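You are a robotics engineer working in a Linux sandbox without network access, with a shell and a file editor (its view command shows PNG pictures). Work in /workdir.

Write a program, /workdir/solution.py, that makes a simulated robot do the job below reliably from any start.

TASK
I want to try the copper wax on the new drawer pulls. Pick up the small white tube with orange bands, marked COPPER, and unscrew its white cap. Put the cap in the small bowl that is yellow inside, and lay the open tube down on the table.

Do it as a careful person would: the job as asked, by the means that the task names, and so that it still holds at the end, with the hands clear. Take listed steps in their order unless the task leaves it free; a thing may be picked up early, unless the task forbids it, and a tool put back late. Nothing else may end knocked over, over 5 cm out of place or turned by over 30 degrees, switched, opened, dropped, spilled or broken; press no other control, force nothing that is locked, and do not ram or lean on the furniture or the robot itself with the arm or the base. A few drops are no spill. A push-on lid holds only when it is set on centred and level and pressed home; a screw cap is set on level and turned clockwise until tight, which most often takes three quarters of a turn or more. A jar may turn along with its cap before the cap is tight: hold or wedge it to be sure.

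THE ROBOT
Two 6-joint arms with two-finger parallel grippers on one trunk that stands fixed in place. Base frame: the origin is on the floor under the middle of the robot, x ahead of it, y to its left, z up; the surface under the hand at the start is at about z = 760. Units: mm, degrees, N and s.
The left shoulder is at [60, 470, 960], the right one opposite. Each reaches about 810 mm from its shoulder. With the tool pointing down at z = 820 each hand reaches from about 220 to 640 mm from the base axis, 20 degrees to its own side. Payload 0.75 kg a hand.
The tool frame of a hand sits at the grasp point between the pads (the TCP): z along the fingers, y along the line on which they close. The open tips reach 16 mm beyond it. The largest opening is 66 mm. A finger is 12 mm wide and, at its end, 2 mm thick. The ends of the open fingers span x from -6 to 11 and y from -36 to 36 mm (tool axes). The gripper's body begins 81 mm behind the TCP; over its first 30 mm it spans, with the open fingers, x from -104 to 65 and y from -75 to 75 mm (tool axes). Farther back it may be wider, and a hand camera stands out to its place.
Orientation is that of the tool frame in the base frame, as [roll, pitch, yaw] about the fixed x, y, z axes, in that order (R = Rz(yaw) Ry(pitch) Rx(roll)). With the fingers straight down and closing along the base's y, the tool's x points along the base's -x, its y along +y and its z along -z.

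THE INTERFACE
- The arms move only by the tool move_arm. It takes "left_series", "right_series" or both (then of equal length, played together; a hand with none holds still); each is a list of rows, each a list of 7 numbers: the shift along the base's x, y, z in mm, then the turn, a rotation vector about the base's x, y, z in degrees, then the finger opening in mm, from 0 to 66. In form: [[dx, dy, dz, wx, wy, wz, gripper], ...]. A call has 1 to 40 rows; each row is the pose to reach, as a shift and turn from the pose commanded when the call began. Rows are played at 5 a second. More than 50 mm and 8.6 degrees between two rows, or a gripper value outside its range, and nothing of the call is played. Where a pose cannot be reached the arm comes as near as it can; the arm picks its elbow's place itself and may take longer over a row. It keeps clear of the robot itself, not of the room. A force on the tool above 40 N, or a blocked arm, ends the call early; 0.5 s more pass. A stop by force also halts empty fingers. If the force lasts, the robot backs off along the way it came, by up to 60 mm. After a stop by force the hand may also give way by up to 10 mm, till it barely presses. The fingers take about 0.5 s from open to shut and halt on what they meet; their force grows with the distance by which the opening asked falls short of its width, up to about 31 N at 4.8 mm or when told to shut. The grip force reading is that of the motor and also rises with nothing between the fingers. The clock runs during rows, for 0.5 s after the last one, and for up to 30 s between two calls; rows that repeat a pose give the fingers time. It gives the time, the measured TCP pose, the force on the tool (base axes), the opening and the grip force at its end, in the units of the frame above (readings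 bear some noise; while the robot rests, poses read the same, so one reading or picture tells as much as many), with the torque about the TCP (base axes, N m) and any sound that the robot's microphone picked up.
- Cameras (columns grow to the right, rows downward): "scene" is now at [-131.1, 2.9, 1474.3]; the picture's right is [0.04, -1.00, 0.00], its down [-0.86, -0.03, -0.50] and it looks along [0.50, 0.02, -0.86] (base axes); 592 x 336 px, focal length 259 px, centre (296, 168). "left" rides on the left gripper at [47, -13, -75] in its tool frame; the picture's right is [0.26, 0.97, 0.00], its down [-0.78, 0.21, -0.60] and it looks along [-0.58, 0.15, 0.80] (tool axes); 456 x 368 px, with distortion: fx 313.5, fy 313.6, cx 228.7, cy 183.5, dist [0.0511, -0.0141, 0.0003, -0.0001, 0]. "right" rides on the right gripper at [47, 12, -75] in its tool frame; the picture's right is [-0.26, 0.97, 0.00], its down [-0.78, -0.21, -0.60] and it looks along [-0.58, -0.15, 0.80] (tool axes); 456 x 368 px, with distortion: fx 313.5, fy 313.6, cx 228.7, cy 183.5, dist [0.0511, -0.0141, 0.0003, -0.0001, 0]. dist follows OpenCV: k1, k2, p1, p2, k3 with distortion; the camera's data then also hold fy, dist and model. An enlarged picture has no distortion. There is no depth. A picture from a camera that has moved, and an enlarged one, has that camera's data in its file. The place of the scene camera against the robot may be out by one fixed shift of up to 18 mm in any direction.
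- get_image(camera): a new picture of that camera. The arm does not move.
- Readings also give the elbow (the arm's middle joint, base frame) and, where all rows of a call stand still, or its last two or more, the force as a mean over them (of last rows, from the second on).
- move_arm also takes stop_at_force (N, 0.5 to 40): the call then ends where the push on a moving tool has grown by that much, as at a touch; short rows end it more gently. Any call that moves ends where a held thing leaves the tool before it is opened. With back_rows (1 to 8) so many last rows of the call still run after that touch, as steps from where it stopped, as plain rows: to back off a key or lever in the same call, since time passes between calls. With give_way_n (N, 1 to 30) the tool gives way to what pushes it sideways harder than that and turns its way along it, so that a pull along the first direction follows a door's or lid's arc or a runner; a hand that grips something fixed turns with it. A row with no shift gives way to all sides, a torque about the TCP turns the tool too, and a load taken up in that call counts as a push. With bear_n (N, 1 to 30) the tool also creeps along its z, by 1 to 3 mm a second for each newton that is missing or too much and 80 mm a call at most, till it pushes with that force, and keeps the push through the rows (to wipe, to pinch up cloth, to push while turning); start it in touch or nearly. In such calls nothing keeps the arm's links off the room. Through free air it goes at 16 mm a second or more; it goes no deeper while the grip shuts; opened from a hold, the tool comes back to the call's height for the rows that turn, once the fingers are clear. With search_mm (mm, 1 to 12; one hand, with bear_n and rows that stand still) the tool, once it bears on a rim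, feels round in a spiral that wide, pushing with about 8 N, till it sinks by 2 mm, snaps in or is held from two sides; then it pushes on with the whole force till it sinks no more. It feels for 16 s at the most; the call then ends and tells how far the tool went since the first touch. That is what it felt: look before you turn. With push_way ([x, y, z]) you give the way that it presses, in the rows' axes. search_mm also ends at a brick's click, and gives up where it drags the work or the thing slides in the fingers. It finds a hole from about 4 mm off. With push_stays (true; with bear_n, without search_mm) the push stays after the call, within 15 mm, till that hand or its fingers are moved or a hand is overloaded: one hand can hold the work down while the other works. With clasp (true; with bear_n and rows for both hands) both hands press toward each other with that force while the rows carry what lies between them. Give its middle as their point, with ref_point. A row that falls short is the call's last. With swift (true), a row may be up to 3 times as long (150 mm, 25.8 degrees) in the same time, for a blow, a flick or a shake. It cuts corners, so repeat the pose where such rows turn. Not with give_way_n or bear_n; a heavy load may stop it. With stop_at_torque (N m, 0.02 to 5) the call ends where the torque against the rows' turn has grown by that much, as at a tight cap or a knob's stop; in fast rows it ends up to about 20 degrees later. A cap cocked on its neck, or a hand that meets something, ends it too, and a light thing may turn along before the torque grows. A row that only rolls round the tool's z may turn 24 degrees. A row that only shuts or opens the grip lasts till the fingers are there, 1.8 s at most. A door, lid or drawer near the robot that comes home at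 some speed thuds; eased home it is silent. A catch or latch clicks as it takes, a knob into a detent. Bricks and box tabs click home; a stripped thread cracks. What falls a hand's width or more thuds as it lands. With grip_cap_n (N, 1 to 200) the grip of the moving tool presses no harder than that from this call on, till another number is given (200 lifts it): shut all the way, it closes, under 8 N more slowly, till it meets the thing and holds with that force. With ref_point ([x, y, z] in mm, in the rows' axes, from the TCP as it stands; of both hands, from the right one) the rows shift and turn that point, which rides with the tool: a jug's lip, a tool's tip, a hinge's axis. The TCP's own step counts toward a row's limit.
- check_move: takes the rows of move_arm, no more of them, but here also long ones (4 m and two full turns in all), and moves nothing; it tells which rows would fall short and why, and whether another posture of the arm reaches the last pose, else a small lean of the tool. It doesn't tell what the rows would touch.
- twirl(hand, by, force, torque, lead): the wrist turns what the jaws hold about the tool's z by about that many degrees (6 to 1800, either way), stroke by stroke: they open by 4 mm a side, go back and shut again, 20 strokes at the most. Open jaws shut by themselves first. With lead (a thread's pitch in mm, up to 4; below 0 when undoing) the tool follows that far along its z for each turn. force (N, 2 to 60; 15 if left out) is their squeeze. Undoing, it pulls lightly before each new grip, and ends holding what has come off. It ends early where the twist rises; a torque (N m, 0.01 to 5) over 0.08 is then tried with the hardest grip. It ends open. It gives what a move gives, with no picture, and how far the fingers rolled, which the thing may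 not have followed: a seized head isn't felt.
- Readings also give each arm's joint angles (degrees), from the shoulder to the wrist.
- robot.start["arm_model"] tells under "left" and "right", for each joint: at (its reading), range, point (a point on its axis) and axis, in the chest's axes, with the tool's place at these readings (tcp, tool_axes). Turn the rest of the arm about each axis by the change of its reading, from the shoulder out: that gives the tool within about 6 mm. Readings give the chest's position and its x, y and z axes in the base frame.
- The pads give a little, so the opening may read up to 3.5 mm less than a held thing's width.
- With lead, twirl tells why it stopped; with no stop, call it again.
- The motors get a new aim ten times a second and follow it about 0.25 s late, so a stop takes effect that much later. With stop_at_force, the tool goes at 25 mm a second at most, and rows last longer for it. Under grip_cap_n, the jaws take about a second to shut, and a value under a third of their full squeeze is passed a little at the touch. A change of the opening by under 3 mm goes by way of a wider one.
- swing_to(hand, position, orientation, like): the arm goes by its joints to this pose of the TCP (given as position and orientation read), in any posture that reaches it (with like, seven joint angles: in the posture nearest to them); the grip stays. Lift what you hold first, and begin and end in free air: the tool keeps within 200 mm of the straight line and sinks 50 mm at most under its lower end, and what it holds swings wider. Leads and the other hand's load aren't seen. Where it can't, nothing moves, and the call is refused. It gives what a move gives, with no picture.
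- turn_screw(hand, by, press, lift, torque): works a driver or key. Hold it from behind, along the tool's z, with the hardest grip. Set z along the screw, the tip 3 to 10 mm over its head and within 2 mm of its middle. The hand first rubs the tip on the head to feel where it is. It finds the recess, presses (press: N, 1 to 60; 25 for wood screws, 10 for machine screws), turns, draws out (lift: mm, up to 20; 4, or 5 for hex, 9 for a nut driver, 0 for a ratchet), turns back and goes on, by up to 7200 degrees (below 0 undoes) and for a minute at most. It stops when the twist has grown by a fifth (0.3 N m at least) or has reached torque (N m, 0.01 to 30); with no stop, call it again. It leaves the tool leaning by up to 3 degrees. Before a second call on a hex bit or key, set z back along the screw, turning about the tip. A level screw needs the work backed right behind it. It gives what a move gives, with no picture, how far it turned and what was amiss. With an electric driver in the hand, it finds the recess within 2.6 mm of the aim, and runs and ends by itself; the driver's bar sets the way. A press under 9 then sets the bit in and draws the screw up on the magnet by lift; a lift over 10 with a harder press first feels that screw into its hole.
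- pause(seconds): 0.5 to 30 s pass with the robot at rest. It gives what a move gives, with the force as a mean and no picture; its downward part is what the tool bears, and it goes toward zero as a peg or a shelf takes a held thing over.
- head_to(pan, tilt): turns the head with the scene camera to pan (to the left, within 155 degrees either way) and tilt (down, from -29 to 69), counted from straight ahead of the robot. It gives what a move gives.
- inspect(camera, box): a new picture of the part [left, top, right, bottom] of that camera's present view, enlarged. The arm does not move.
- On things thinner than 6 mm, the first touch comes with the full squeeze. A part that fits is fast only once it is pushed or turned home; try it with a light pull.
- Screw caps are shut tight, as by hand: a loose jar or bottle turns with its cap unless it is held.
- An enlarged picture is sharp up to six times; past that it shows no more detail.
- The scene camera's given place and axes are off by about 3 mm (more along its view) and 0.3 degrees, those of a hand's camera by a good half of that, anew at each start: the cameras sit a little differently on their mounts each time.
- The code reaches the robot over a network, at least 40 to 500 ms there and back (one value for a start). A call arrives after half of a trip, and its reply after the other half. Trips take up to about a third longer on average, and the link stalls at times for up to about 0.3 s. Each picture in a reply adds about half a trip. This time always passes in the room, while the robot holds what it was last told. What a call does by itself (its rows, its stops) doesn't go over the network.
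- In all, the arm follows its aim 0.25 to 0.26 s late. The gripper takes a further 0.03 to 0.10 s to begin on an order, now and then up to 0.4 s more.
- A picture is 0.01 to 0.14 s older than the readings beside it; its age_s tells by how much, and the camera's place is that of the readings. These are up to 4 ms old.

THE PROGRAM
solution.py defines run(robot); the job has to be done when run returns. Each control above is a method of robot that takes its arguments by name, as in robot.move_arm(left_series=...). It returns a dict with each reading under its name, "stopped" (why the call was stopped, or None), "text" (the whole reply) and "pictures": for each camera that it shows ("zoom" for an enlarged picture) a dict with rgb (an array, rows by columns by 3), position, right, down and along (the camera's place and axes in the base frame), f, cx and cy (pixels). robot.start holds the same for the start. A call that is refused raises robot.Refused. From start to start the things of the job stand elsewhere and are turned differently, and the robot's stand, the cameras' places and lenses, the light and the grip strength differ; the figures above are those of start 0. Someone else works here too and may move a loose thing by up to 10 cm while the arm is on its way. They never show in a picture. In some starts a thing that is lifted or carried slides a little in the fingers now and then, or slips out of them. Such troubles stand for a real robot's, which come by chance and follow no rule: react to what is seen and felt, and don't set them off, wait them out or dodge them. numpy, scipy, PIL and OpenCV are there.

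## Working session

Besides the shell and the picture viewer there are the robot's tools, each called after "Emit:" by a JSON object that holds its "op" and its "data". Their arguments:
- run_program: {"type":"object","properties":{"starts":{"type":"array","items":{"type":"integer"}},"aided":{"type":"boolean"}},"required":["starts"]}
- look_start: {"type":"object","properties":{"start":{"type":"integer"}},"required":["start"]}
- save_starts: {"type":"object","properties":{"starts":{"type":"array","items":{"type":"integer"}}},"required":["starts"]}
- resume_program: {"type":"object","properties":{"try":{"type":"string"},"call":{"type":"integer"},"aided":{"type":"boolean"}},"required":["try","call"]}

Start 0 reads:
t: 0.0
left_position: [409.8, 261.1, 972.5]
left_orientation: [179.6, -0.7, 179.9]
left_wrist_force: [0.2, -0.3, -0.5]
left_moment: [0.0, 0.02, -0.04]
left_opening: 66.0
left_grip_force: 0.1
left_joint angles: [30.9, 11.5, 0.0, 91.9, 0.0, 77.4, 30.7]
left_elbow: [162.2, 407.2, 1244.9]
right_position: [331.9, -123.4, 1048.7]
right_orientation: [-179.5, -0.4, 180.0]
right_wrist_force: [-1.3, -0.4, 0.2]
right_moment: [0.04, 0.0, -0.02]
right_opening: 65.9
right_grip_force: 0.0
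right_joint angles: [51.9, 16.7, 0.0, 69.8, 0.0, 94.1, 51.8]
right_elbow: [149.3, -355.4, 1229.4]
chest position: [-0.2, -0.1, 959.8]
chest axes: [[1.0, 0.0, 0.0], [0.0, 1.0, 0.0], [0.0, 0.0, 1.0]]
head pan, tilt: [2.2, 59.8]
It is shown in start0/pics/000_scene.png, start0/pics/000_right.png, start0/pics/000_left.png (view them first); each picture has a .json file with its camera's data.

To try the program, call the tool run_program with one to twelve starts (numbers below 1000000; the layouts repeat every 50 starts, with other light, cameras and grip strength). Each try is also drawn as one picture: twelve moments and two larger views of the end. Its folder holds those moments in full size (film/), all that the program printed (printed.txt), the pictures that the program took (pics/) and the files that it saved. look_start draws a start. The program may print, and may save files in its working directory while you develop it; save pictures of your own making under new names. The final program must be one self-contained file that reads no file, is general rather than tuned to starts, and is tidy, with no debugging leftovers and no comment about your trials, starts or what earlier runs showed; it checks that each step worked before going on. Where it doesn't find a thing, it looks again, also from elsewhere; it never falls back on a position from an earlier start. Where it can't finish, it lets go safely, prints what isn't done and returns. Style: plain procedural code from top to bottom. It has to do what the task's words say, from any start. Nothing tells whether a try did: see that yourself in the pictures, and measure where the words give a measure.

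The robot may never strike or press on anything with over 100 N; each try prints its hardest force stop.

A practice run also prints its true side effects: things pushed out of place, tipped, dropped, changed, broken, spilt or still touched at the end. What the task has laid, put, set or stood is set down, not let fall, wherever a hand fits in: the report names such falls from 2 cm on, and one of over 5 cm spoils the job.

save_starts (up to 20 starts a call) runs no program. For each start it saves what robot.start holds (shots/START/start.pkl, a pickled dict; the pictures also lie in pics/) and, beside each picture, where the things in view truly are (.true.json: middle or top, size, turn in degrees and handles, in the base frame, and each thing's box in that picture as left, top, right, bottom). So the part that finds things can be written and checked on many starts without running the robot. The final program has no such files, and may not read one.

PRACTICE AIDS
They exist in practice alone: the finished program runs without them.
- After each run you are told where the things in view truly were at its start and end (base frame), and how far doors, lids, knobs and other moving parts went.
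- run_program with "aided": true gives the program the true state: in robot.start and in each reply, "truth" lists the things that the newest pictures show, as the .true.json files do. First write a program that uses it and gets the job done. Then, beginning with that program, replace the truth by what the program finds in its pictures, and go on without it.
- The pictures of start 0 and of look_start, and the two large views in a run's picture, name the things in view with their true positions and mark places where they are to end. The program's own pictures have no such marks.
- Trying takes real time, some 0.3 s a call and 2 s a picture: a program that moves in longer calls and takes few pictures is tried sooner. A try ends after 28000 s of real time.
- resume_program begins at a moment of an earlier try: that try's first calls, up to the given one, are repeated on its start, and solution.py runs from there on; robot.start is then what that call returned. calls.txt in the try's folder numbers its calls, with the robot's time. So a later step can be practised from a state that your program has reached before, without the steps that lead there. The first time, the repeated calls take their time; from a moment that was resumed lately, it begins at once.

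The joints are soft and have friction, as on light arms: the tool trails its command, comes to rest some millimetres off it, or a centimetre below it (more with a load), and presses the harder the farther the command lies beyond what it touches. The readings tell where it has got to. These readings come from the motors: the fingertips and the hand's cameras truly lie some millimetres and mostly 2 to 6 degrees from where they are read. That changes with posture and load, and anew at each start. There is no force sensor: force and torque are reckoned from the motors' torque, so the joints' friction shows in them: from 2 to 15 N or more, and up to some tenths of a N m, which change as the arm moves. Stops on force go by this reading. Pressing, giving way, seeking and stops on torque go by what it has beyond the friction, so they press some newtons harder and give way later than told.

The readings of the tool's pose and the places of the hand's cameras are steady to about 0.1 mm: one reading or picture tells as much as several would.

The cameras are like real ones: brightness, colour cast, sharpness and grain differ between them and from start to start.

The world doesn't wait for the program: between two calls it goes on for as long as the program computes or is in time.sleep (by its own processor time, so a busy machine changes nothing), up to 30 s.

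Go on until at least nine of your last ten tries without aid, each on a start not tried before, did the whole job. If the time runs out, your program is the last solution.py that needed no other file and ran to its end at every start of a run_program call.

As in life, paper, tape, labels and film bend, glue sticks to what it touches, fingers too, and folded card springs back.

```bash
cd /workdir; ls -laR . | head -50; cat start0/pics/*.json; nproc; python3 -V; pip list 2>/dev/null
```

```text
.:
total 16
drwxr-xr-x  4 agent agent 4096 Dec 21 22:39 .
drwxr-xr-x 22 root  root  4096 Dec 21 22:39 ..
drwxr-xr-x  2 agent agent 4096 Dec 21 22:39 pics
drwxr-xr-x  3 agent agent 4096 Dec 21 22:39 start0

./pics:
total 8
drwxr-xr-x 2 agent agent 4096 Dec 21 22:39 .
drwxr-xr-x 4 agent agent 4096 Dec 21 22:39 ..

./start0:
total 12
drwxr-xr-x 3 agent agent 4096 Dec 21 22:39 .
drwxr-xr-x 4 agent agent 4096 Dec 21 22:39 ..
drwxr-xr-x 2 agent agent 4096 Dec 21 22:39 pics

./start0/pics:
total 720
drwxr-xr-x 2 agent agent   4096 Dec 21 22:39 .
drwxr-xr-x 3 agent agent   4096 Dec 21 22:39 ..
-rw-r--r-- 1 agent agent    274 Jan  1  1970 000_left.json
-rw-r--r-- 1 agent agent 211633 Jan  1  1970 000_left.png
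-rw-r--r-- 1 agent agent    276 Jan  1  1970 000_right.json
-rw-r--r-- 1 agent agent 207677 Jan  1  1970 000_right.png
-rw-r--r-- 1 agent agent    195 Jan  1  1970 000_scene.json
-rw-r--r-- 1 agent agent 291387 Jan  1  1970 000_scene.png
{"position": [363.0, 247.1, 1048.6], "right": [-0.2533, 0.9673, 0.0108], "down": [0.7832, 0.1985, 0.5891], "along": [0.5678, 0.1576, -0.808], "f": 313.5, "cx": 228.7, "cy": 183.5, "fy": 313.6, "dist": [0.0511, -0.0141, 0.0003, -0.0001, 0], "model": "radial", "age_s": 0.044}{"position": [285.3, -110.3, 1124.8], "right": [0.2574, 0.9662, -0.01], "down": [0.7798, -0.2016, 0.5927], "along": [0.5707, -0.1604, -0.8053], "f": 313.5, "cx": 228.7, "cy": 183.5, "fy": 313.6, "dist": [0.0511, -0.0141, 0.0003, -0.0001, 0], "model": "radial", "age_s": 0.043}{"position": [-131.1, 2.9, 1474.3], "right": [0.0389, -0.9992, 0.0], "down": [-0.8635, -0.0336, -0.5033], "along": [0.5029, 0.0196, -0.8641], "f": 258.9, "cx": 296.0, "cy": 168.0, "age_s": 0.021}2
Python 3.13.15
```

View /workdir/start0/pics/000_scene.png

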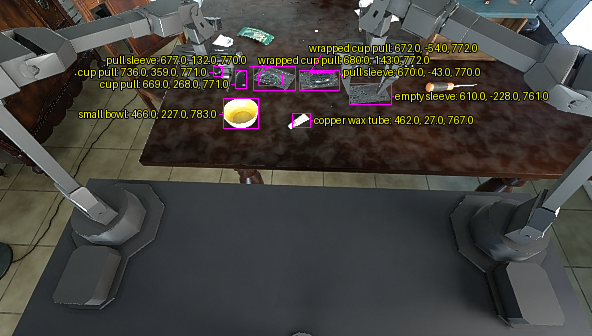

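View /workdir/start0/pics/000_right.png

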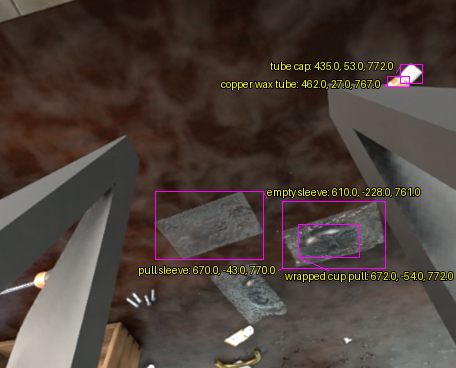

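View /workdir/start0/pics/000_left.png

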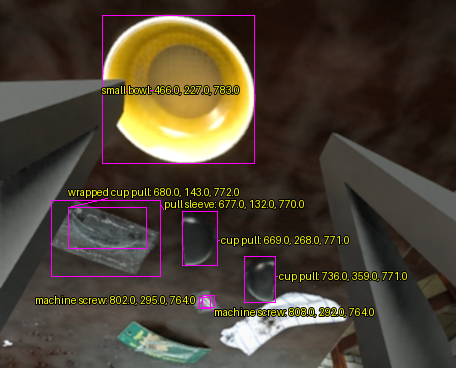

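Emit:
{"op": "save_starts", "data": {"starts": [0,1,2,3,4,5,6,7,8,9,10,11,12,13,14,15,16,17,18,19]}}

```text
shots/0: start.pkl, pics/000_scene.true.json, pics/000_right.true.json, pics/000_left.true.json
shots/1: start.pkl, pics/000_scene.true.json, pics/000_right.true.json, pics/000_left.true.json
shots/2: start.pkl, pics/000_scene.true.json, pics/000_right.true.json, pics/000_left.true.json
shots/3: start.pkl, pics/000_scene.true.json, pics/000_right.true.json, pics/000_left.true.json
shots/4: start.pkl, pics/000_scene.true.json, pics/000_right.true.json, pics/000_left.true.json
shots/5: start.pkl, pics/000_scene.true.json, pics/000_right.true.json, pics/000_left.true.json
shots/6: start.pkl, pics/000_scene.true.json, pics/000_right.true.json, pics/000_left.true.json
shots/7: start.pkl, pics/000_scene.true.json, pics/000_right.true.json, pics/000_left.true.json
shots/8: start.pkl, pics/000_scene.true.json, pics/000_right.true.json, pics/000_left.true.json
shots/9: start.pkl, pics/000_scene.true.json, pics/000_right.true.json, pics/000_left.true.json
shots/10: start.pkl, pics/000_scene.true.json, pics/000_right.true.json, pics/000_left.true.json
shots/11: start.pkl, pics/000_scene.true.json, pics/000_right.true.json, pics/000_left.true.json
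shots/12: start.pkl, pics/000_scene.true.json, pics/000_right.true.json, pics/000_left.true.json
shots/13: start.pkl, pics/000_scene.true.json, pics/000_right.true.json, pics/000_left.true.json
shots/14: start.pkl, pics/000_scene.true.json, pics/000_right.true.json, pics/000_left.true.json
shots/15: start.pkl, pics/000_scene.true.json, pics/000_right.true.json, pics/000_left.true.json
shots/16: start.pkl, pics/000_scene.true.json, pics/000_right.true.json, pics/000_left.true.json
shots/17: start.pkl, pics/000_scene.true.json, pics/000_right.true.json, pics/000_left.true.json
shots/18: start.pkl, pics/000_scene.true.json, pics/000_right.true.json, pics/000_left.true.json
shots/19: start.pkl, pics/000_scene.true.json, pics/000_right.true.json, pics/000_left.true.json
```

Emit:
{"op": "look_start", "data": {"start": 1}}

```text
t: 0.0
left_position: [344.9, 81.2, 1013.0]
left_orientation: [179.3, -0.4, 180.0]
left_wrist_force: [0.9, 0.2, 0.6]
left_moment: [0.0, 0.01, -0.02]
left_opening: 65.8
left_grip_force: 0.2
left_joint angles: [53.8, 26.0, 0.0, 62.2, 0.0, 92.6, 53.7]
left_elbow: [166.4, 322.4, 1201.9]
right_position: [343.9, -238.4, 1047.5]
right_orientation: [-179.7, -0.4, 179.9]
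right_wrist_force: [-0.3, -0.3, -0.1]
right_moment: [-0.02, 0.03, 0.0]
right_opening: 66.2
right_grip_force: 0.0
right_joint angles: [39.2, 1.7, 0.0, 90.4, 0.0, 88.5, 39.3]
right_elbow: [115.0, -425.4, 1256.1]
chest position: [0.1, 0.1, 960.0]
chest axes: [[1.0, -0.0002, 0.0], [0.0002, 1.0, 0.0], [0.0, 0.0, 1.0]]
head pan, tilt: [-19.2, 50.1]
pictures: runs/002_start1/pics/000_scene.png, runs/002_start1/pics/000_right.png, runs/002_start1/pics/000_left.png
```

Emit:
{"op": "save_starts", "data": {"starts": [20,21,22,23,24,25,26,27,28,29]}}

```text
shots/20: start.pkl, pics/000_scene.true.json, pics/000_right.true.json, pics/000_left.true.json
shots/21: start.pkl, pics/000_scene.true.json, pics/000_right.true.json, pics/000_left.true.json
shots/22: start.pkl, pics/000_scene.true.json, pics/000_right.true.json, pics/000_left.true.json
shots/23: start.pkl, pics/000_scene.true.json, pics/000_right.true.json, pics/000_left.true.json
shots/24: start.pkl, pics/000_scene.true.json, pics/000_right.true.json, pics/000_left.true.json
shots/25: start.pkl, pics/000_scene.true.json, pics/000_right.true.json, pics/000_left.true.json
shots/26: start.pkl, pics/000_scene.true.json, pics/000_right.true.json, pics/000_left.true.json
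shots/27: start.pkl, pics/000_scene.true.json, pics/000_right.true.json, pics/000_left.true.json
shots/28: start.pkl, pics/000_scene.true.json, pics/000_right.true.json, pics/000_left.true.json
shots/29: start.pkl, pics/000_scene.true.json, pics/000_right.true.json, pics/000_left.true.json
```

```bash
cd /workdir; cat shots/0/pics/000_scene.true.json; echo; python3 -c "
import pickle,pprint
d=pickle.load(open('shots/0/start.pkl','rb'))
for k,v in d.items():
    if k=='pictures':
        for c,p in v.items(): print(c,{a:(b if a!='rgb' else b.shape) for a,b in p.items()})
    else: print(k, v)
"
```

```text
{"time_s": 0.0, "things": [{"name": "copper wax tube", "centre": [462.0, 27.0, 767.0], "size": [28.0, 19.0, 78.0], "yaw": -135.0, "tilt": 83, "foot_top_z": [751.0, 783.0], "box": [292, 113, 310, 127]}, {"name": "small bowl", "centre": [466.0, 227.0, 783.0], "size": [120.0, 117.0, 46.0], "yaw": -12.0, "tilt": 0, "foot_top_z": [760.0, 806.0], "box": [223, 98, 258, 128]}, {"name": "tube cap", "centre": [435.0, 53.0, 772.0], "size": [15.0, 15.0, 14.0], "yaw": -135.0, "tilt": 83, "foot_top_z": [762.0, 781.0]}, {"name": "cup pull", "centre": [669.0, 268.0, 771.0], "size": [96.0, 40.0, 23.0], "yaw": 10.0, "tilt": 0, "foot_top_z": [760.0, 783.0], "box": [235, 70, 246, 88]}, {"name": "wrapped cup pull", "centre": [680.0, 143.0, 772.0], "size": [96.0, 40.0, 23.0], "yaw": -110.0, "tilt": 0, "foot_top_z": [760.0, 783.0], "box": [258, 73, 282, 85]}, {"name": "pull sleeve", "centre": [677.0, 132.0, 770.0], "corners": [[740.0, 186.0, 770.0], [662.0, 215.0, 770.0], [608.0, 83.0, 769.0], [694.0, 48.0, 764.0]], "top_z": 784.0, "box": [253, 66, 295, 90]}, {"name": "cup pull", "centre": [736.0, 359.0, 771.0], "size": [96.0, 40.0, 23.0], "yaw": -168.0, "tilt": 0, "foot_top_z": [760.0, 783.0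], "box": [213, 66, 222, 76]}, {"name": "empty sleeve", "centre": [610.0, -228.0, 761.0], "corners": [[669.0, -295.0, 763.0], [642.0, -148.0, 761.0], [552.0, -164.0, 763.0], [577.0, -311.0, 762.0]], "top_z": 766.0, "box": [349, 83, 391, 104]}, {"name": "pull sleeve", "centre": [670.0, -43.0, 770.0], "corners": [[723.0, -107.0, 770.0], [704.0, 34.0, 768.0], [612.0, 22.0, 764.0], [642.0, -121.0, 770.0]], "top_z": 784.0, "box": [299, 70, 339, 90]}, {"name": "wrapped cup pull", "centre": [672.0, -54.0, 772.0], "size": [96.0, 40.0, 23.0], "yaw": 100.0, "tilt": 0, "foot_top_z": [760.0, 783.0], "box": [309, 72, 333, 85]}, {"name": "machine screw", "centre": [802.0, 295.0, 764.0], "size": [28.0, 8.0, 8.0], "yaw": 37.0, "tilt": 23, "foot_top_z": [758.0, 769.0]}, {"name": "machine screw", "centre": [808.0, 292.0, 764.0], "size": [28.0, 8.0, 8.0], "yaw": -142.0, "tilt": 1, "foot_top_z": [760.0, 768.0]}]}
stopped None
text t: 0.0
left_position: [409.8, 261.1, 972.5]
left_orientation: [179.6, -0.7, 179.9]
left_wrist_force: [0.2, -0.3, -0.5]
left_moment: [0.0, 0.02, -0.04]
left_opening: 66.0
left_grip_force: 0.1
left_joint angles: [30.9, 11.5, 0.0, 91.9, 0.0, 77.4, 30.7]
left_elbow: [162.2, 407.2, 1244.9]
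right_position: [331.9, -123.4, 1048.7]
right_orientation: [-179.5, -0.4, 180.0]
right_wrist_force: [-1.3, -0.4, 0.2]
right_moment: [0.04, 0.0, -0.02]
right_opening: 65.9
right_grip_force: 0.0
right_joint angles: [51.9, 16.7, 0.0, 69.8, 0.0, 94.1, 51.8]
right_elbow: [149.3, -355.4, 1229.4]
chest position: [-0.2, -0.1, 959.8]
chest axes: [[1.0, 0.0, 0.0], [0.0, 1.0, 0.0], [0.0, 0.0, 1.0]]
head pan, tilt: [2.2, 59.8]
t 0.0
left_position [409.8, 261.1, 972.5]
left_orientation [179.6, -0.7, 179.9]
left_wrist_force [0.2, -0.3, -0.5]
left_moment [0.0, 0.02, -0.04]
left_opening 66.0
left_grip_force 0.1
left_joint angles [30.9, 11.5, 0.0, 91.9, 0.0, 77.4, 30.7]
left_elbow [162.2, 407.2, 1244.9]
right_position [331.9, -123.4, 1048.7]
right_orientation [-179.5, -0.4, 180.0]
right_wrist_force [-1.3, -0.4, 0.2]
right_moment [0.04, 0.0, -0.02]
right_opening 65.9
right_grip_force 0.0
right_joint angles [51.9, 16.7, 0.0, 69.8, 0.0, 94.1, 51.8]
right_elbow [149.3, -355.4, 1229.4]
chest position [-0.2, -0.1, 959.8]
chest axes [[1.0, 0.0, 0.0], [0.0, 1.0, 0.0], [0.0, 0.0, 1.0]]
head pan, tilt [2.2, 59.8]
scene {'position': array([-131.1,    2.9, 1474.3]), 'right': array([ 0.0389, -0.9992,  0.    ]), 'down': array([-0.8635, -0.0336, -0.5033]), 'along': array([ 0.5029,  0.0196, -0.8641]), 'f': 258.9, 'cx': 296.0, 'cy': 168.0, 'age_s': 0.021, 'rgb': (336, 592, 3)}
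right {'position': array([ 285.3, -110.3, 1124.8]), 'right': array([ 0.2574,  0.9662, -0.01  ]), 'down': array([ 0.7798, -0.2016,  0.5927]), 'along': array([ 0.5707, -0.1604, -0.8053]), 'f': 313.5, 'cx': 228.7, 'cy': 183.5, 'fy': 313.6, 'dist': array([ 0.0511, -0.0141,  0.0003, -0.0001,  0.    ]), 'model': 'radial', 'age_s': 0.043, 'rgb': (368, 456, 3)}
left {'position': array([ 363. ,  247.1, 1048.6]), 'right': array([-0.2533,  0.9673,  0.0108]), 'down': array([0.7832, 0.1985, 0.5891]), 'along': array([ 0.5678,  0.1576, -0.808 ]), 'f': 313.5, 'cx': 228.7, 'cy': 183.5, 'fy': 313.6, 'dist': array([ 0.0511, -0.0141,  0.0003, -0.0001,  0.    ]), 'model': 'radial', 'age_s': 0.044, 'rgb': (368, 456, 3)}
arm_model {'left': {'at': [30.87, 11.55, 0.0, 91.87, 0.0, 77.41, 30.74], 'range': [[-175.0, 175.0], [-104.0, 70.0], [0.0, 0.0], [2.0, 178.0], [-175.0, 175.0], [-105.0, 126.0], [-175.0, 175.0]], 'point': [[60.0, 470.0, -48.0], [60.0, 470.0, 0.0], [60.0, 470.0, 0.0], [161.6, 409.3, 282.0], [328.6, 309.4, 235.6], [412.1, 259.5, 212.4], [410.8, 260.3, 107.6]], 'axis': [[0.0, 0.0, -1.0], [0.513, 0.8584, 0.0], [0.0, 0.0, 0.0], [0.513, 0.8584, 0.0], [-0.8349, 0.499, 0.2321], [0.513, 0.8584, 0.0], [0.0124, -0.0074, 0.9999]], 'slides': [False, False, False, False, False, False, False], 'tcp': [409.7, 261.0, 12.6], 'tool_axes': [[-0.9999, 0.0014, 0.0117], [0.0015, 1.0, 0.0074], [-0.0116, 0.0074, -0.9999]]}, 'right': {'at': [51.86, 16.74, 0.0, 69.8, 0.05, 94.14, 51.82], 'range': [[-175.0, 175.0], [-104.0, 70.0], [0.0, 0.0], [2.0, 178.0], [-175.0, 175.0], [-105.0, 126.0], [-175.0, 175.0]], 'point': [[60.0, -470.0, -48.1], [60.0, -470.0, 0.0], [60.0, -470.0, 0.0], [148.6, -357.2, 270.1], [271.9, -200.2, 282.2], [333.5, -121.7, 288.2], [332.7, -122.6, 183.5]], 'axis': [[0.0, 0.0, 1.0], [-0.7865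, 0.6176, 0.0], [0.0, 0.0, 0.0], [-0.7865, 0.6176, 0.0], [0.6164, 0.7851, 0.0603], [-0.7865, 0.6175, 0.0008], [-0.0081, -0.0089, -0.9999]], 'slides': [False, False, False, False, False, False, False], 'tcp': [332.0, -123.4, 88.5], 'tool_axes': [[-1.0, 0.0, 0.0073], [-0.0001, 1.0, -0.0089], [-0.0073, -0.0089, -0.9999]]}}
```

View /workdir/runs/002_start1/pics/000_scene.png

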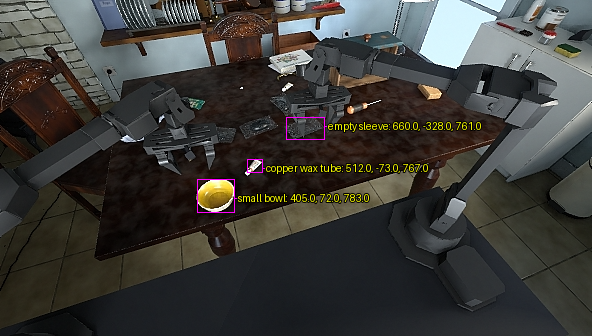

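Emit:
{"op": "save_starts", "data": {"starts": [30,31,32,33,34,35,36,37,38,39]}}

```text
shots/30: start.pkl, pics/000_scene.true.json, pics/000_right.true.json, pics/000_left.true.json
shots/31: start.pkl, pics/000_scene.true.json, pics/000_right.true.json, pics/000_left.true.json
shots/32: start.pkl, pics/000_scene.true.json, pics/000_right.true.json, pics/000_left.true.json
shots/33: start.pkl, pics/000_scene.true.json, pics/000_right.true.json, pics/000_left.true.json
shots/34: start.pkl, pics/000_scene.true.json, pics/000_right.true.json, pics/000_left.true.json
shots/35: start.pkl, pics/000_scene.true.json, pics/000_right.true.json, pics/000_left.true.json
shots/36: start.pkl, pics/000_scene.true.json, pics/000_right.true.json, pics/000_left.true.json
shots/37: start.pkl, pics/000_scene.true.json, pics/000_right.true.json, pics/000_left.true.json
shots/38: start.pkl, pics/000_scene.true.json, pics/000_right.true.json, pics/000_left.true.json
shots/39: start.pkl, pics/000_scene.true.json, pics/000_right.true.json, pics/000_left.true.json
```

```bash
cd /workdir; cat > survey.py <<'E'
import json,pickle,glob,numpy as np,cv2
ims=[]
for s in range(40):
    try: d=pickle.load(open(f'shots/{s}/start.pkl','rb'))
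    except: continue
    T={}
    for c in ['scene','left','right']:
        for t in json.load(open(f'shots/{s}/pics/000_{c}.true.json'))['things']:
            T.setdefault(t['name'],t)
    f=lambda n:(T[n]['centre'],T[n]['size'],T[n]['yaw'],T[n]['tilt']) if n in T else None
    print(s,f('copper wax tube'),f('tube cap') and f('tube cap')[:2],f('small bowl') and f('small bowl')[:2],d['head pan, tilt'],d['chest position'], set(T)-{'copper wax tube','tube cap','small bowl','cup pull','wrapped cup pull','pull sleeve','empty sleeve','machine screw'})
    ims.append(d['pictures']['scene']['rgb'])
for k in range(0,len(ims),12):
    g=ims[k:k+12]
    while len(g)<12:g.append(g[0]*0)
    cv2.imwrite(f'pics/m{k//12}.png',np.vstack([np.hstack(g[i:i+3]) for i in range(0,12,3)])[...,::-1])
E
python3 survey.py
```

```text
0 ([462.0, 27.0, 767.0], [28.0, 19.0, 78.0], -135.0, 83) ([435.0, 53.0, 772.0], [15.0, 15.0, 14.0]) ([466.0, 227.0, 783.0], [120.0, 117.0, 46.0]) [2.2, 59.8] [-0.2, -0.1, 959.8] set()
1 ([512.0, -73.0, 767.0], [28.0, 19.0, 78.0], -135.0, 83) None ([405.0, 72.0, 783.0], [120.0, 117.0, 46.0]) [-19.2, 50.1] [0.1, 0.1, 960.0] set()
2 ([462.0, -23.0, 767.0], [28.0, 19.0, 78.0], -135.0, 83) ([435.0, 3.0, 772.0], [15.0, 15.0, 14.0]) ([331.0, 120.0, 783.0], [120.0, 117.0, 46.0]) [33.7, 53.3] [-0.0, -0.1, 959.9] set()
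3 ([412.0, -23.0, 767.0], [28.0, 19.0, 78.0], -135.0, 83) ([385.0, 3.0, 772.0], [15.0, 15.0, 14.0]) ([372.0, 120.0, 783.0], [120.0, 117.0, 46.0]) [26.7, 58.4] [0.0, -0.1, 960.0] set()
4 ([512.0, 27.0, 767.0], [28.0, 19.0, 78.0], -135.0, 83) ([485.0, 53.0, 772.0], [15.0, 15.0, 14.0]) ([395.0, 214.0, 783.0], [120.0, 117.0, 46.0]) [28.5, 61.1] [0.0, 0.1, 960.1] set()
5 ([462.0, -23.0, 767.0], [28.0, 19.0, 78.0], -135.0, 83) None ([461.0, 113.0, 783.0], [120.0, 117.0, 46.0]) [12.5, 52.9] [-0.0, 0.0, 959.8] set()
6 ([462.0, -73.0, 767.0], [28.0, 19.0, 78.0], -135.0, 83) ([435.0, -47.0, 772.0], [15.0, 15.0, 14.0]) ([428.0, 81.0, 783.0], [120.0, 117.0, 46.0]) [23.6, 44.0] [-0.1, -0.0, 960.1] set()
7 ([462.0, -23.0, 767.0], [28.0, 19.0, 78.0], -135.0, 83) ([435.0, 3.0, 772.0], [15.0, 15.0, 14.0]) ([478.0, 282.0, 783.0], [120.0, 117.0, 46.0]) [1.8, 60.4] [0.2, -0.1, 960.2] set()
8 ([462.0, -23.0, 767.0], [28.0, 19.0, 78.0], -135.0, 83) ([435.0, 3.0, 772.0], [15.0, 15.0, 14.0]) ([415.0, 240.0, 783.0], [120.0, 117.0, 46.0]) [2.6, 50.0] [-0.0, 0.1, 960.0] set()
9 ([462.0, -23.0, 767.0], [28.0, 19.0, 78.0], -135.0, 83) ([435.0, 3.0, 772.0], [15.0, 15.0, 14.0]) ([392.0, 218.0, 783.0], [120.0, 117.0, 46.0]) [-8.2, 64.6] [0.0, 0.1, 960.2] set()
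10 ([462.0, -23.0, 767.0], [28.0, 19.0, 78.0], -135.0, 83) ([435.0, 3.0, 772.0], [15.0, 15.0, 14.0]) ([444.0, 249.0, 783.0], [120.0, 117.0, 46.0]) [6.9, 58.3] [-0.0, -0.1, 959.9] set()
11 ([462.0, 27.0, 767.0], [28.0, 19.0, 78.0], -135.0, 83) ([435.0, 53.0, 772.0], [15.0, 15.0, 14.0]) ([407.0, 208.0, 783.0], [120.0, 117.0, 46.0]) [32.0, 46.2] [-0.1, 0.0, 960.1] set()
12 ([412.0, 27.0, 767.0], [28.0, 19.0, 78.0], -135.0, 83) ([385.0, 53.0, 772.0], [15.0, 15.0, 14.0]) ([458.0, 248.0, 783.0], [120.0, 117.0, 46.0]) [1.7, 48.2] [-0.1, -0.0, 960.0] set()
13 ([462.0, 27.0, 767.0], [28.0, 19.0, 78.0], -135.0, 83) ([435.0, 53.0, 772.0], [15.0, 15.0, 14.0]) ([522.0, 168.0, 783.0], [120.0, 117.0, 46.0]) [-2.9, 51.5] [-0.1, 0.0, 959.9] set()
14 ([412.0, -23.0, 767.0], [28.0, 19.0, 78.0], -135.0, 83) ([385.0, 3.0, 772.0], [15.0, 15.0, 14.0]) ([335.0, 258.0, 783.0], [120.0, 117.0, 46.0]) [24.9, 47.6] [-0.0, 0.1, 959.8] set()
15 ([512.0, -73.0, 767.0], [28.0, 19.0, 78.0], -135.0, 83) None ([550.0, 158.0, 783.0], [120.0, 117.0, 46.0]) [19.8, 57.6] [-0.1, -0.1, 959.7] set()
16 ([462.0, -73.0, 767.0], [28.0, 19.0, 78.0], -135.0, 83) ([435.0, -47.0, 772.0], [15.0, 15.0, 14.0]) ([524.0, 136.0, 783.0], [120.0, 117.0, 46.0]) [-11.0, 51.1] [-0.0, 0.1, 960.3] set()
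17 ([412.0, -23.0, 767.0], [28.0, 19.0, 78.0], -135.0, 83) ([385.0, 3.0, 772.0], [15.0, 15.0, 14.0]) ([329.0, 112.0, 783.0], [120.0, 117.0, 46.0]) [25.6, 54.4] [0.0, 0.0, 959.8] set()
18 ([462.0, -23.0, 767.0], [28.0, 19.0, 78.0], -135.0, 83) ([435.0, 3.0, 772.0], [15.0, 15.0, 14.0]) ([454.0, 208.0, 783.0], [120.0, 117.0, 46.0]) [-4.4, 38.8] [-0.0, 0.1, 960.1] set()
19 ([462.0, 27.0, 767.0], [28.0, 19.0, 78.0], -135.0, 83) ([435.0, 53.0, 772.0], [15.0, 15.0, 14.0]) ([519.0, 174.0, 783.0], [120.0, 117.0, 46.0]) [11.9, 54.2] [0.0, -0.1, 959.9] set()
20 ([462.0, -23.0, 767.0], [28.0, 19.0, 78.0], -135.0, 83) ([435.0, 3.0, 772.0], [15.0, 15.0, 14.0]) ([521.0, 245.0, 783.0], [120.0, 117.0, 46.0]) [17.6, 57.6] [-0.1, -0.2, 959.9] set()
21 ([512.0, -23.0, 767.0], [28.0, 19.0, 78.0], -135.0, 83) ([485.0, 3.0, 772.0], [15.0, 15.0, 14.0]) ([527.0, 188.0, 783.0], [120.0, 117.0, 46.0]) [0.9, 42.6] [-0.1, 0.2, 960.1] set()
22 ([462.0, -23.0, 767.0], [28.0, 19.0, 78.0], -135.0, 83) ([435.0, 3.0, 772.0], [15.0, 15.0, 14.0]) ([444.0, 206.0, 783.0], [120.0, 117.0, 46.0]) [-6.8, 51.5] [0.0, 0.1, 960.0] set()
23 ([462.0, -73.0, 767.0], [28.0, 19.0, 78.0], -135.0, 83) ([435.0, -47.0, 772.0], [15.0, 15.0, 14.0]) ([397.0, 243.0, 783.0], [120.0, 117.0, 46.0]) [-0.4, 49.0] [0.1, -0.0, 959.8] {'cross screwdriver'}
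24 ([462.0, -23.0, 767.0], [28.0, 19.0, 78.0], -135.0, 83) ([435.0, 3.0, 772.0], [15.0, 15.0, 14.0]) ([501.0, 150.0, 783.0], [120.0, 117.0, 46.0]) [-0.8, 39.0] [0.1, 0.0, 959.8] set()
25 ([462.0, 27.0, 767.0], [28.0, 19.0, 78.0], -135.0, 83) None ([420.0, 180.0, 783.0], [120.0, 117.0, 46.0]) [1.2, 47.8] [0.1, 0.2, 960.0] set()
26 ([412.0, -23.0, 767.0], [28.0, 19.0, 78.0], -135.0, 83) ([385.0, 3.0, 772.0], [15.0, 15.0, 14.0]) ([453.0, 121.0, 783.0], [120.0, 117.0, 46.0]) [5.2, 48.6] [0.1, 0.1, 959.9] set()
27 ([412.0, -73.0, 767.0], [28.0, 19.0, 78.0], -135.0, 83) ([385.0, -47.0, 772.0], [15.0, 15.0, 14.0]) ([417.0, 94.0, 783.0], [120.0, 117.0, 46.0]) [32.0, 64.9] [-0.0, -0.1, 960.0] set()
28 ([512.0, -73.0, 767.0], [28.0, 19.0, 78.0], -135.0, 83) None ([494.0, 218.0, 783.0], [120.0, 117.0, 46.0]) [19.3, 57.5] [-0.1, 0.0, 960.0] set()
29 ([462.0, -73.0, 767.0], [28.0, 19.0, 78.0], -135.0, 83) ([435.0, -47.0, 772.0], [15.0, 15.0, 14.0]) ([480.0, 65.0, 783.0], [120.0, 117.0, 46.0]) [2.8, 59.5] [0.0, 0.3, 959.9] set()
30 ([462.0, 27.0, 767.0], [28.0, 19.0, 78.0], -135.0, 83) ([435.0, 53.0, 772.0], [15.0, 15.0, 14.0]) ([444.0, 272.0, 783.0], [120.0, 117.0, 46.0]) [25.9, 42.5] [-0.0, -0.0, 960.2] set()
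31 ([512.0, -73.0, 767.0], [28.0, 19.0, 78.0], -135.0, 83) None ([411.0, 221.0, 783.0], [120.0, 117.0, 46.0]) [29.9, 46.8] [-0.1, -0.1, 959.9] set()
32 ([512.0, 27.0, 767.0], [28.0, 19.0, 78.0], -135.0, 83) None ([391.0, 237.0, 783.0], [120.0, 117.0, 46.0]) [19.4, 59.8] [0.0, 0.0, 960.1] set()
33 ([462.0, -23.0, 767.0], [28.0, 19.0, 78.0], -135.0, 83) ([435.0, 3.0, 772.0], [15.0, 15.0, 14.0]) ([418.0, 196.0, 783.0], [120.0, 117.0, 46.0]) [-6.4, 58.7] [-0.0, 0.0, 960.0] set()
34 ([512.0, -23.0, 767.0], [28.0, 19.0, 78.0], -135.0, 83) ([485.0, 3.0, 772.0], [15.0, 15.0, 14.0]) ([436.0, 200.0, 783.0], [120.0, 117.0, 46.0]) [21.7, 50.0] [0.0, 0.1, 960.2] set()
35 ([462.0, -23.0, 767.0], [28.0, 19.0, 78.0], -135.0, 83) ([435.0, 3.0, 772.0], [15.0, 15.0, 14.0]) ([432.0, 113.0, 783.0], [120.0, 117.0, 46.0]) [19.8, 49.2] [-0.2, -0.0, 959.9] set()
36 ([412.0, -73.0, 767.0], [28.0, 19.0, 78.0], -135.0, 83) ([385.0, -47.0, 772.0], [15.0, 15.0, 14.0]) ([401.0, 146.0, 783.0], [120.0, 117.0, 46.0]) [17.0, 63.1] [0.1, -0.1, 960.0] set()
37 ([462.0, -23.0, 767.0], [28.0, 19.0, 78.0], -135.0, 83) ([435.0, 3.0, 772.0], [15.0, 15.0, 14.0]) ([459.0, 223.0, 783.0], [120.0, 117.0, 46.0]) [23.3, 38.9] [-0.1, -0.1, 960.1] set()
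38 ([462.0, 27.0, 767.0], [28.0, 19.0, 78.0], -135.0, 83) ([435.0, 53.0, 772.0], [15.0, 15.0, 14.0]) ([439.0, 345.0, 783.0], [120.0, 117.0, 46.0]) [0.9, 56.2] [-0.2, -0.1, 960.0] set()
39 ([462.0, -23.0, 767.0], [28.0, 19.0, 78.0], -135.0, 83) ([435.0, 3.0, 772.0], [15.0, 15.0, 14.0]) ([413.0, 222.0, 783.0], [120.0, 117.0, 46.0]) [2.1, 43.5] [0.0, -0.0, 960.0] set()
```

View /workdir/pics/m0.png

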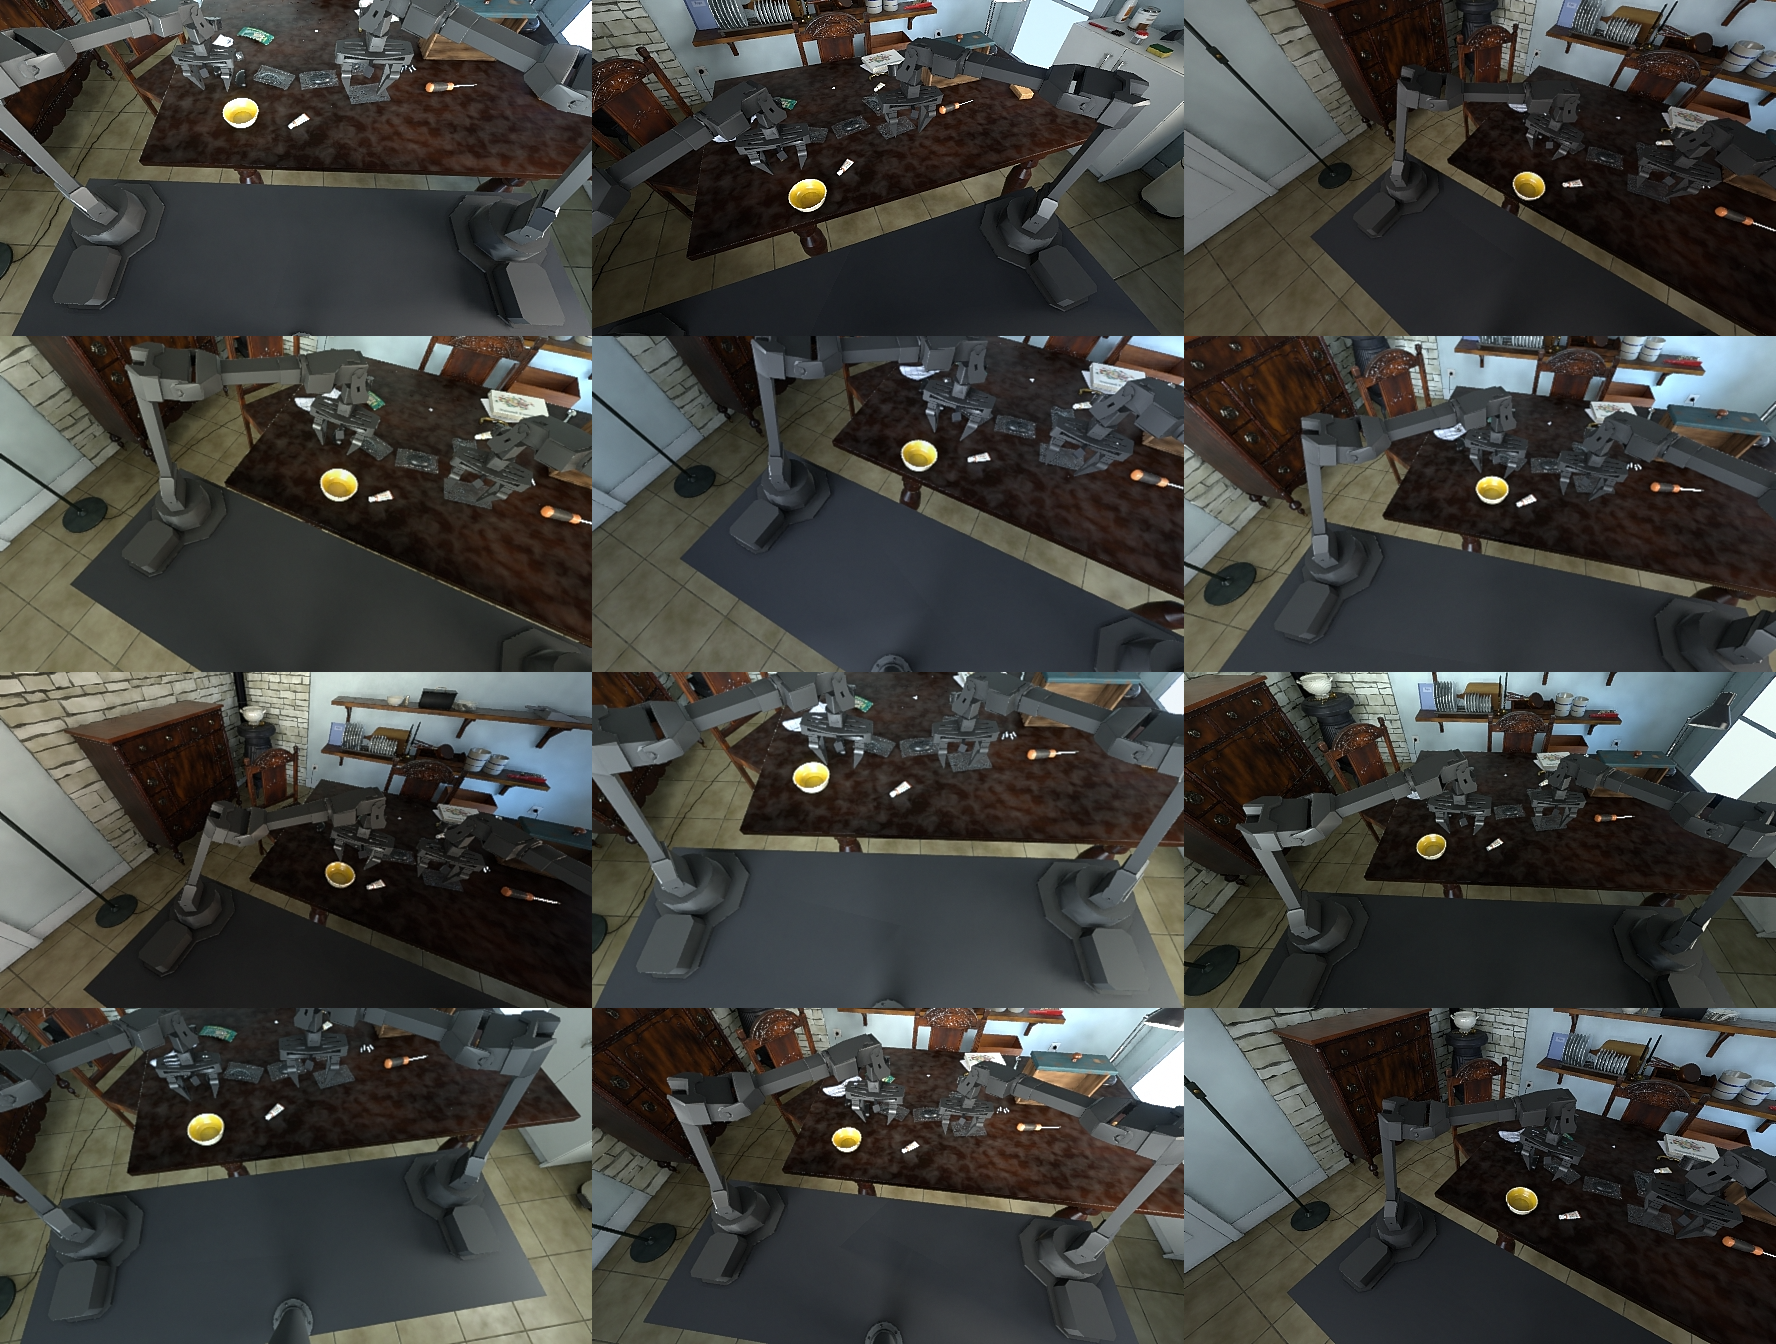

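```bash
cd /workdir; cat > lib0.py <<'E'
import numpy as np, cv2, pickle, time
from scipy.spatial.transform import Rotation as Rot
np.set_printoptions(precision=2, suppress=True, linewidth=160)
S = {}
def unit(v):
    v=np.asarray(v,float); return v/np.linalg.norm(v)
def note(r):
    S['r']={**S.get('r',{}),**r}
    return r
def pose(h):
    r=S['r']; return np.array(r[h+'_position'],float), Rot.from_euler('xyz',r[h+'_orientation'],degrees=True).as_matrix()
def frame(z,x):
    z=unit(z); x=unit(np.asarray(x,float)-z*np.dot(x,z)); return np.column_stack([x,np.cross(z,x),z])
def rows_to(h,p,R,g,step=30,ang=7,hold=0,n=None):
    p0,R0=pose(h)
    d=np.asarray(p,float)-p0; w=Rot.from_matrix(R@R0.T).as_rotvec(degrees=True)
    n=n or int(max(1,np.ceil(np.linalg.norm(d)/step),np.ceil(np.linalg.norm(w)/ang)))
    rows=[[*map(float,d*k/n),*map(float,w*k/n),float(g)] for k in range(1,n+1)]
    return rows+[rows[-1]]*hold
def go(robot,h,p,R,g,step=30,ang=7,hold=0,**kw):
    r=note(robot.move_arm(**{h+'_series':rows_to(h,p,R,g,step,ang,hold)},**kw))
    p1,R1=pose(h)
    print(h,'t',r['t'],'err',p1-p,Rot.from_matrix(R1@R.T).as_rotvec(degrees=True),'F',r[h+'_wrist_force'],'M',r[h+'_moment'],'open',r[h+'_opening'],r[h+'_grip_force'],'stop',r['stopped'],list(r.get('pictures',{})))
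    return r
def truth(r,name):
    t=r.get('truth')
    if isinstance(t,dict): t=t.get('things',t)
    for x in t or []:
        if x['name']==name: return x
E
cat > exp.py <<'E'
def run(robot):
    note(robot.start)
    print(robot.start['truth'])
    tube=np.array(truth(robot.start,'copper wax tube')['centre']); cap=np.array(truth(robot.start,'tube cap')['centre'])
    r=robot.inspect(camera='scene',box=[270,100,330,140]); print(r['text'], {k:(v if k!='rgb' else v.shape) for k,v in r['pictures']['zoom'].items()})
    a=unit((cap-tube)*[1,1,0])
    R=frame([0,0,-1],-a)
    for z in (900,850,810):
        r=go(robot,'right',[tube[0],tube[1],z],R,66)
        print(r['text'])
        r=go(robot,'right',[tube[0],tube[1],z],R,66)
        r=robot.get_image(camera='right'); print(r['text']); print(r['truth'])
    r=robot.inspect(camera='right',box=[114,60,342,244]); print(r['text'], {k:(v if k!='rgb' else v.shape) for k,v in r['pictures']['zoom'].items()})
    r=robot.inspect(camera='scene',box=[240,50,360,150])
E
cat lib0.py exp.py > solution.py
```

```text
(no output)
```

Emit:
{"op": "run_program", "data": {"starts": [0], "aided": true}}

```text
start 0: the program ran to its end; ended at 9 s after 12 calls; force stops 0; side effects: none; picture: runs/005_start0/film.png
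truly, at the start (base frame, mm): copper wax tube middle [462.0, 27.0, 767.0], turned -135.0 degrees; small bowl middle [466.0, 227.0, 783.0], turned -12.0 degrees; tube cap middle [435.0, 53.0, 772.0], turned -135.0 degrees; cup pull middle [669.0, 268.0, 771.0], turned 10.0 degrees; wrapped cup pull middle [680.0, 143.0, 772.0], turned -110.0 degrees; pull sleeve middle [677.0, 132.0, 770.0]; cup pull middle [736.0, 359.0, 771.0], turned -168.0 degrees; empty sleeve middle [610.0, -228.0, 761.0]; pull sleeve middle [670.0, -43.0, 770.0]; wrapped cup pull middle [672.0, -54.0, 772.0], turned 100.0 degrees; machine screw middle [802.0, 295.0, 764.0], turned 37.0 degrees; machine screw middle [808.0, 292.0, 764.0], turned -142.0 degrees
truly, at the end (base frame, mm): copper wax tube middle [462.0, 27.0, 767.0], turned -135.0 degrees; small bowl middle [466.0, 227.0, 783.0], turned -12.0 degrees; tube cap middle [435.0, 53.0, 772.0], turned -135.0 degrees; pull sleeve middle [670.0, -43.0, 770.0]; wrapped cup pull middle [672.0, -54.0, 772.0], turned 100.0 degrees; empty sleeve middle [610.0, -228.0, 761.0]; pull sleeve middle [677.0, 132.0, 770.0]; cup pull middle [669.0, 268.0, 771.0], turned 10.0 degrees; wrapped cup pull middle [680.0, 143.0, 772.0], turned -110.0 degrees; cup pull middle [736.0, 359.0, 771.0], turned -168.0 degrees; pull sleeve middle [783.0, -200.0, 770.0]; machine screw middle [802.0, 295.0, 764.0], turned 37.0 degrees
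1.0, 0.0, 0.0], [0.0, 1.0, 0.0], [0.0, 0.0, 1.0]]
head pan, tilt: [2.2, 59.8]
right t 8.1 err [-37.  -42.9 110.4] [  0.08   1.09 -33.08] F [0.3, -0.1, 4.6] M [-0.24, 0.25, 0.01] open 65.9 0.0 stop None []
taken
[{'name': 'copper wax tube', 'centre': [462.0, 27.0, 767.0], 'size': [28.0, 19.0, 78.0], 'yaw': -135.0, 'tilt': 83, 'foot_top_z': [751.0, 783.0]}, {'name': 'small bowl', 'centre': [466.0, 227.0, 783.0], 'size': [120.0, 117.0, 46.0], 'yaw': -12.0, 'tilt': 0, 'foot_top_z': [760.0, 806.0]}, {'name': 'tube cap', 'centre': [435.0, 53.0, 772.0], 'size': [15.0, 15.0, 14.0], 'yaw': -135.0, 'tilt': 83, 'foot_top_z': [762.0, 781.0]}, {'name': 'pull sleeve', 'centre': [670.0, -43.0, 770.0], 'corners': [[723.0, -107.0, 770.0], [704.0, 34.0, 768.0], [612.0, 22.0, 764.0], [642.0, -121.0, 770.0]], 'top_z': 784.0}, {'name': 'wrapped cup pull', 'centre': [672.0, -54.0, 772.0], 'size': [96.0, 40.0, 23.0], 'yaw': 100.0, 'tilt': 0, 'foot_top_z': [760.0, 783.0]}, {'name': 'empty sleeve', 'centre': [610.0, -228.0, 761.0], 'corners': [[669.0, -295.0, 763.0], [642.0, -148.0, 761.0], [552.0, -164.0, 763.0], [577.0, -311.0, 762.0]], 'top_z': 766.0}, {'name': 'pull sleeve', 'centre': [677.0, 132.0, 770.0], 'corners': [[740.0, 186.0, 770.0], [662.0, 215.0, 770.0], [608.0, 83.0, 769.0], [694.0, 48.0, 764.0]], 'top_z': 784.0}, {'name': 'cup pull', 'centre': [669.0, 268.0, 771.0], 'size': [96.0, 40.0, 23.0], 'yaw': 10.0, 'tilt': 0, 'foot_top_z': [760.0, 783.0]}, {'name': 'wrapped cup pull', 'centre': [680.0, 143.0, 772.0], 'size': [96.0, 40.0, 23.0], 'yaw': -110.0, 'tilt': 0, 'foot_top_z': [760.0, 783.0]}, {'name': 'cup pull', 'centre': [736.0, 359.0, 771.0], 'size': [96.0, 40.0, 23.0], 'yaw': -168.0, 'tilt': 0, 'foot_top_z': [760.0, 783.0]}, {'name': 'pull sleeve', 'centre': [783.0, -200.0, 770.0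], 'corners': [[863.0, -221.0, 770.0], [842.0, -141.0, 771.0], [703.0, -172.0, 768.0], [723.0, -263.0, 764.0]], 'top_z': 784.0}, {'name': 'wrapped cup pull', 'centre': [794.0, -196.0, 772.0], 'size': [96.0, 40.0, 23.0], 'yaw': -165.0, 'tilt': 0, 'foot_top_z': [760.0, 783.0]}, {'name': 'machine screw', 'centre': [802.0, 295.0, 764.0], 'size': [28.0, 8.0, 8.0], 'yaw': 37.0, 'tilt': 23, 'foot_top_z': [758.0, 769.0]}]
2.01 times; it has an f, cx and cy of its own {'position': array([424.7, -64.9, 995.5]), 'right': array([-1.  ,  0.03,  0.02]), 'down': array([0.04, 0.8 , 0.6 ]), 'along': array([ 0.01,  0.6 , -0.8 ]), 'f': 631.4, 'cx': 229.3, 'cy': 248.8, 'age_s': 0.033, 'rgb': (373, 456, 3)}
```

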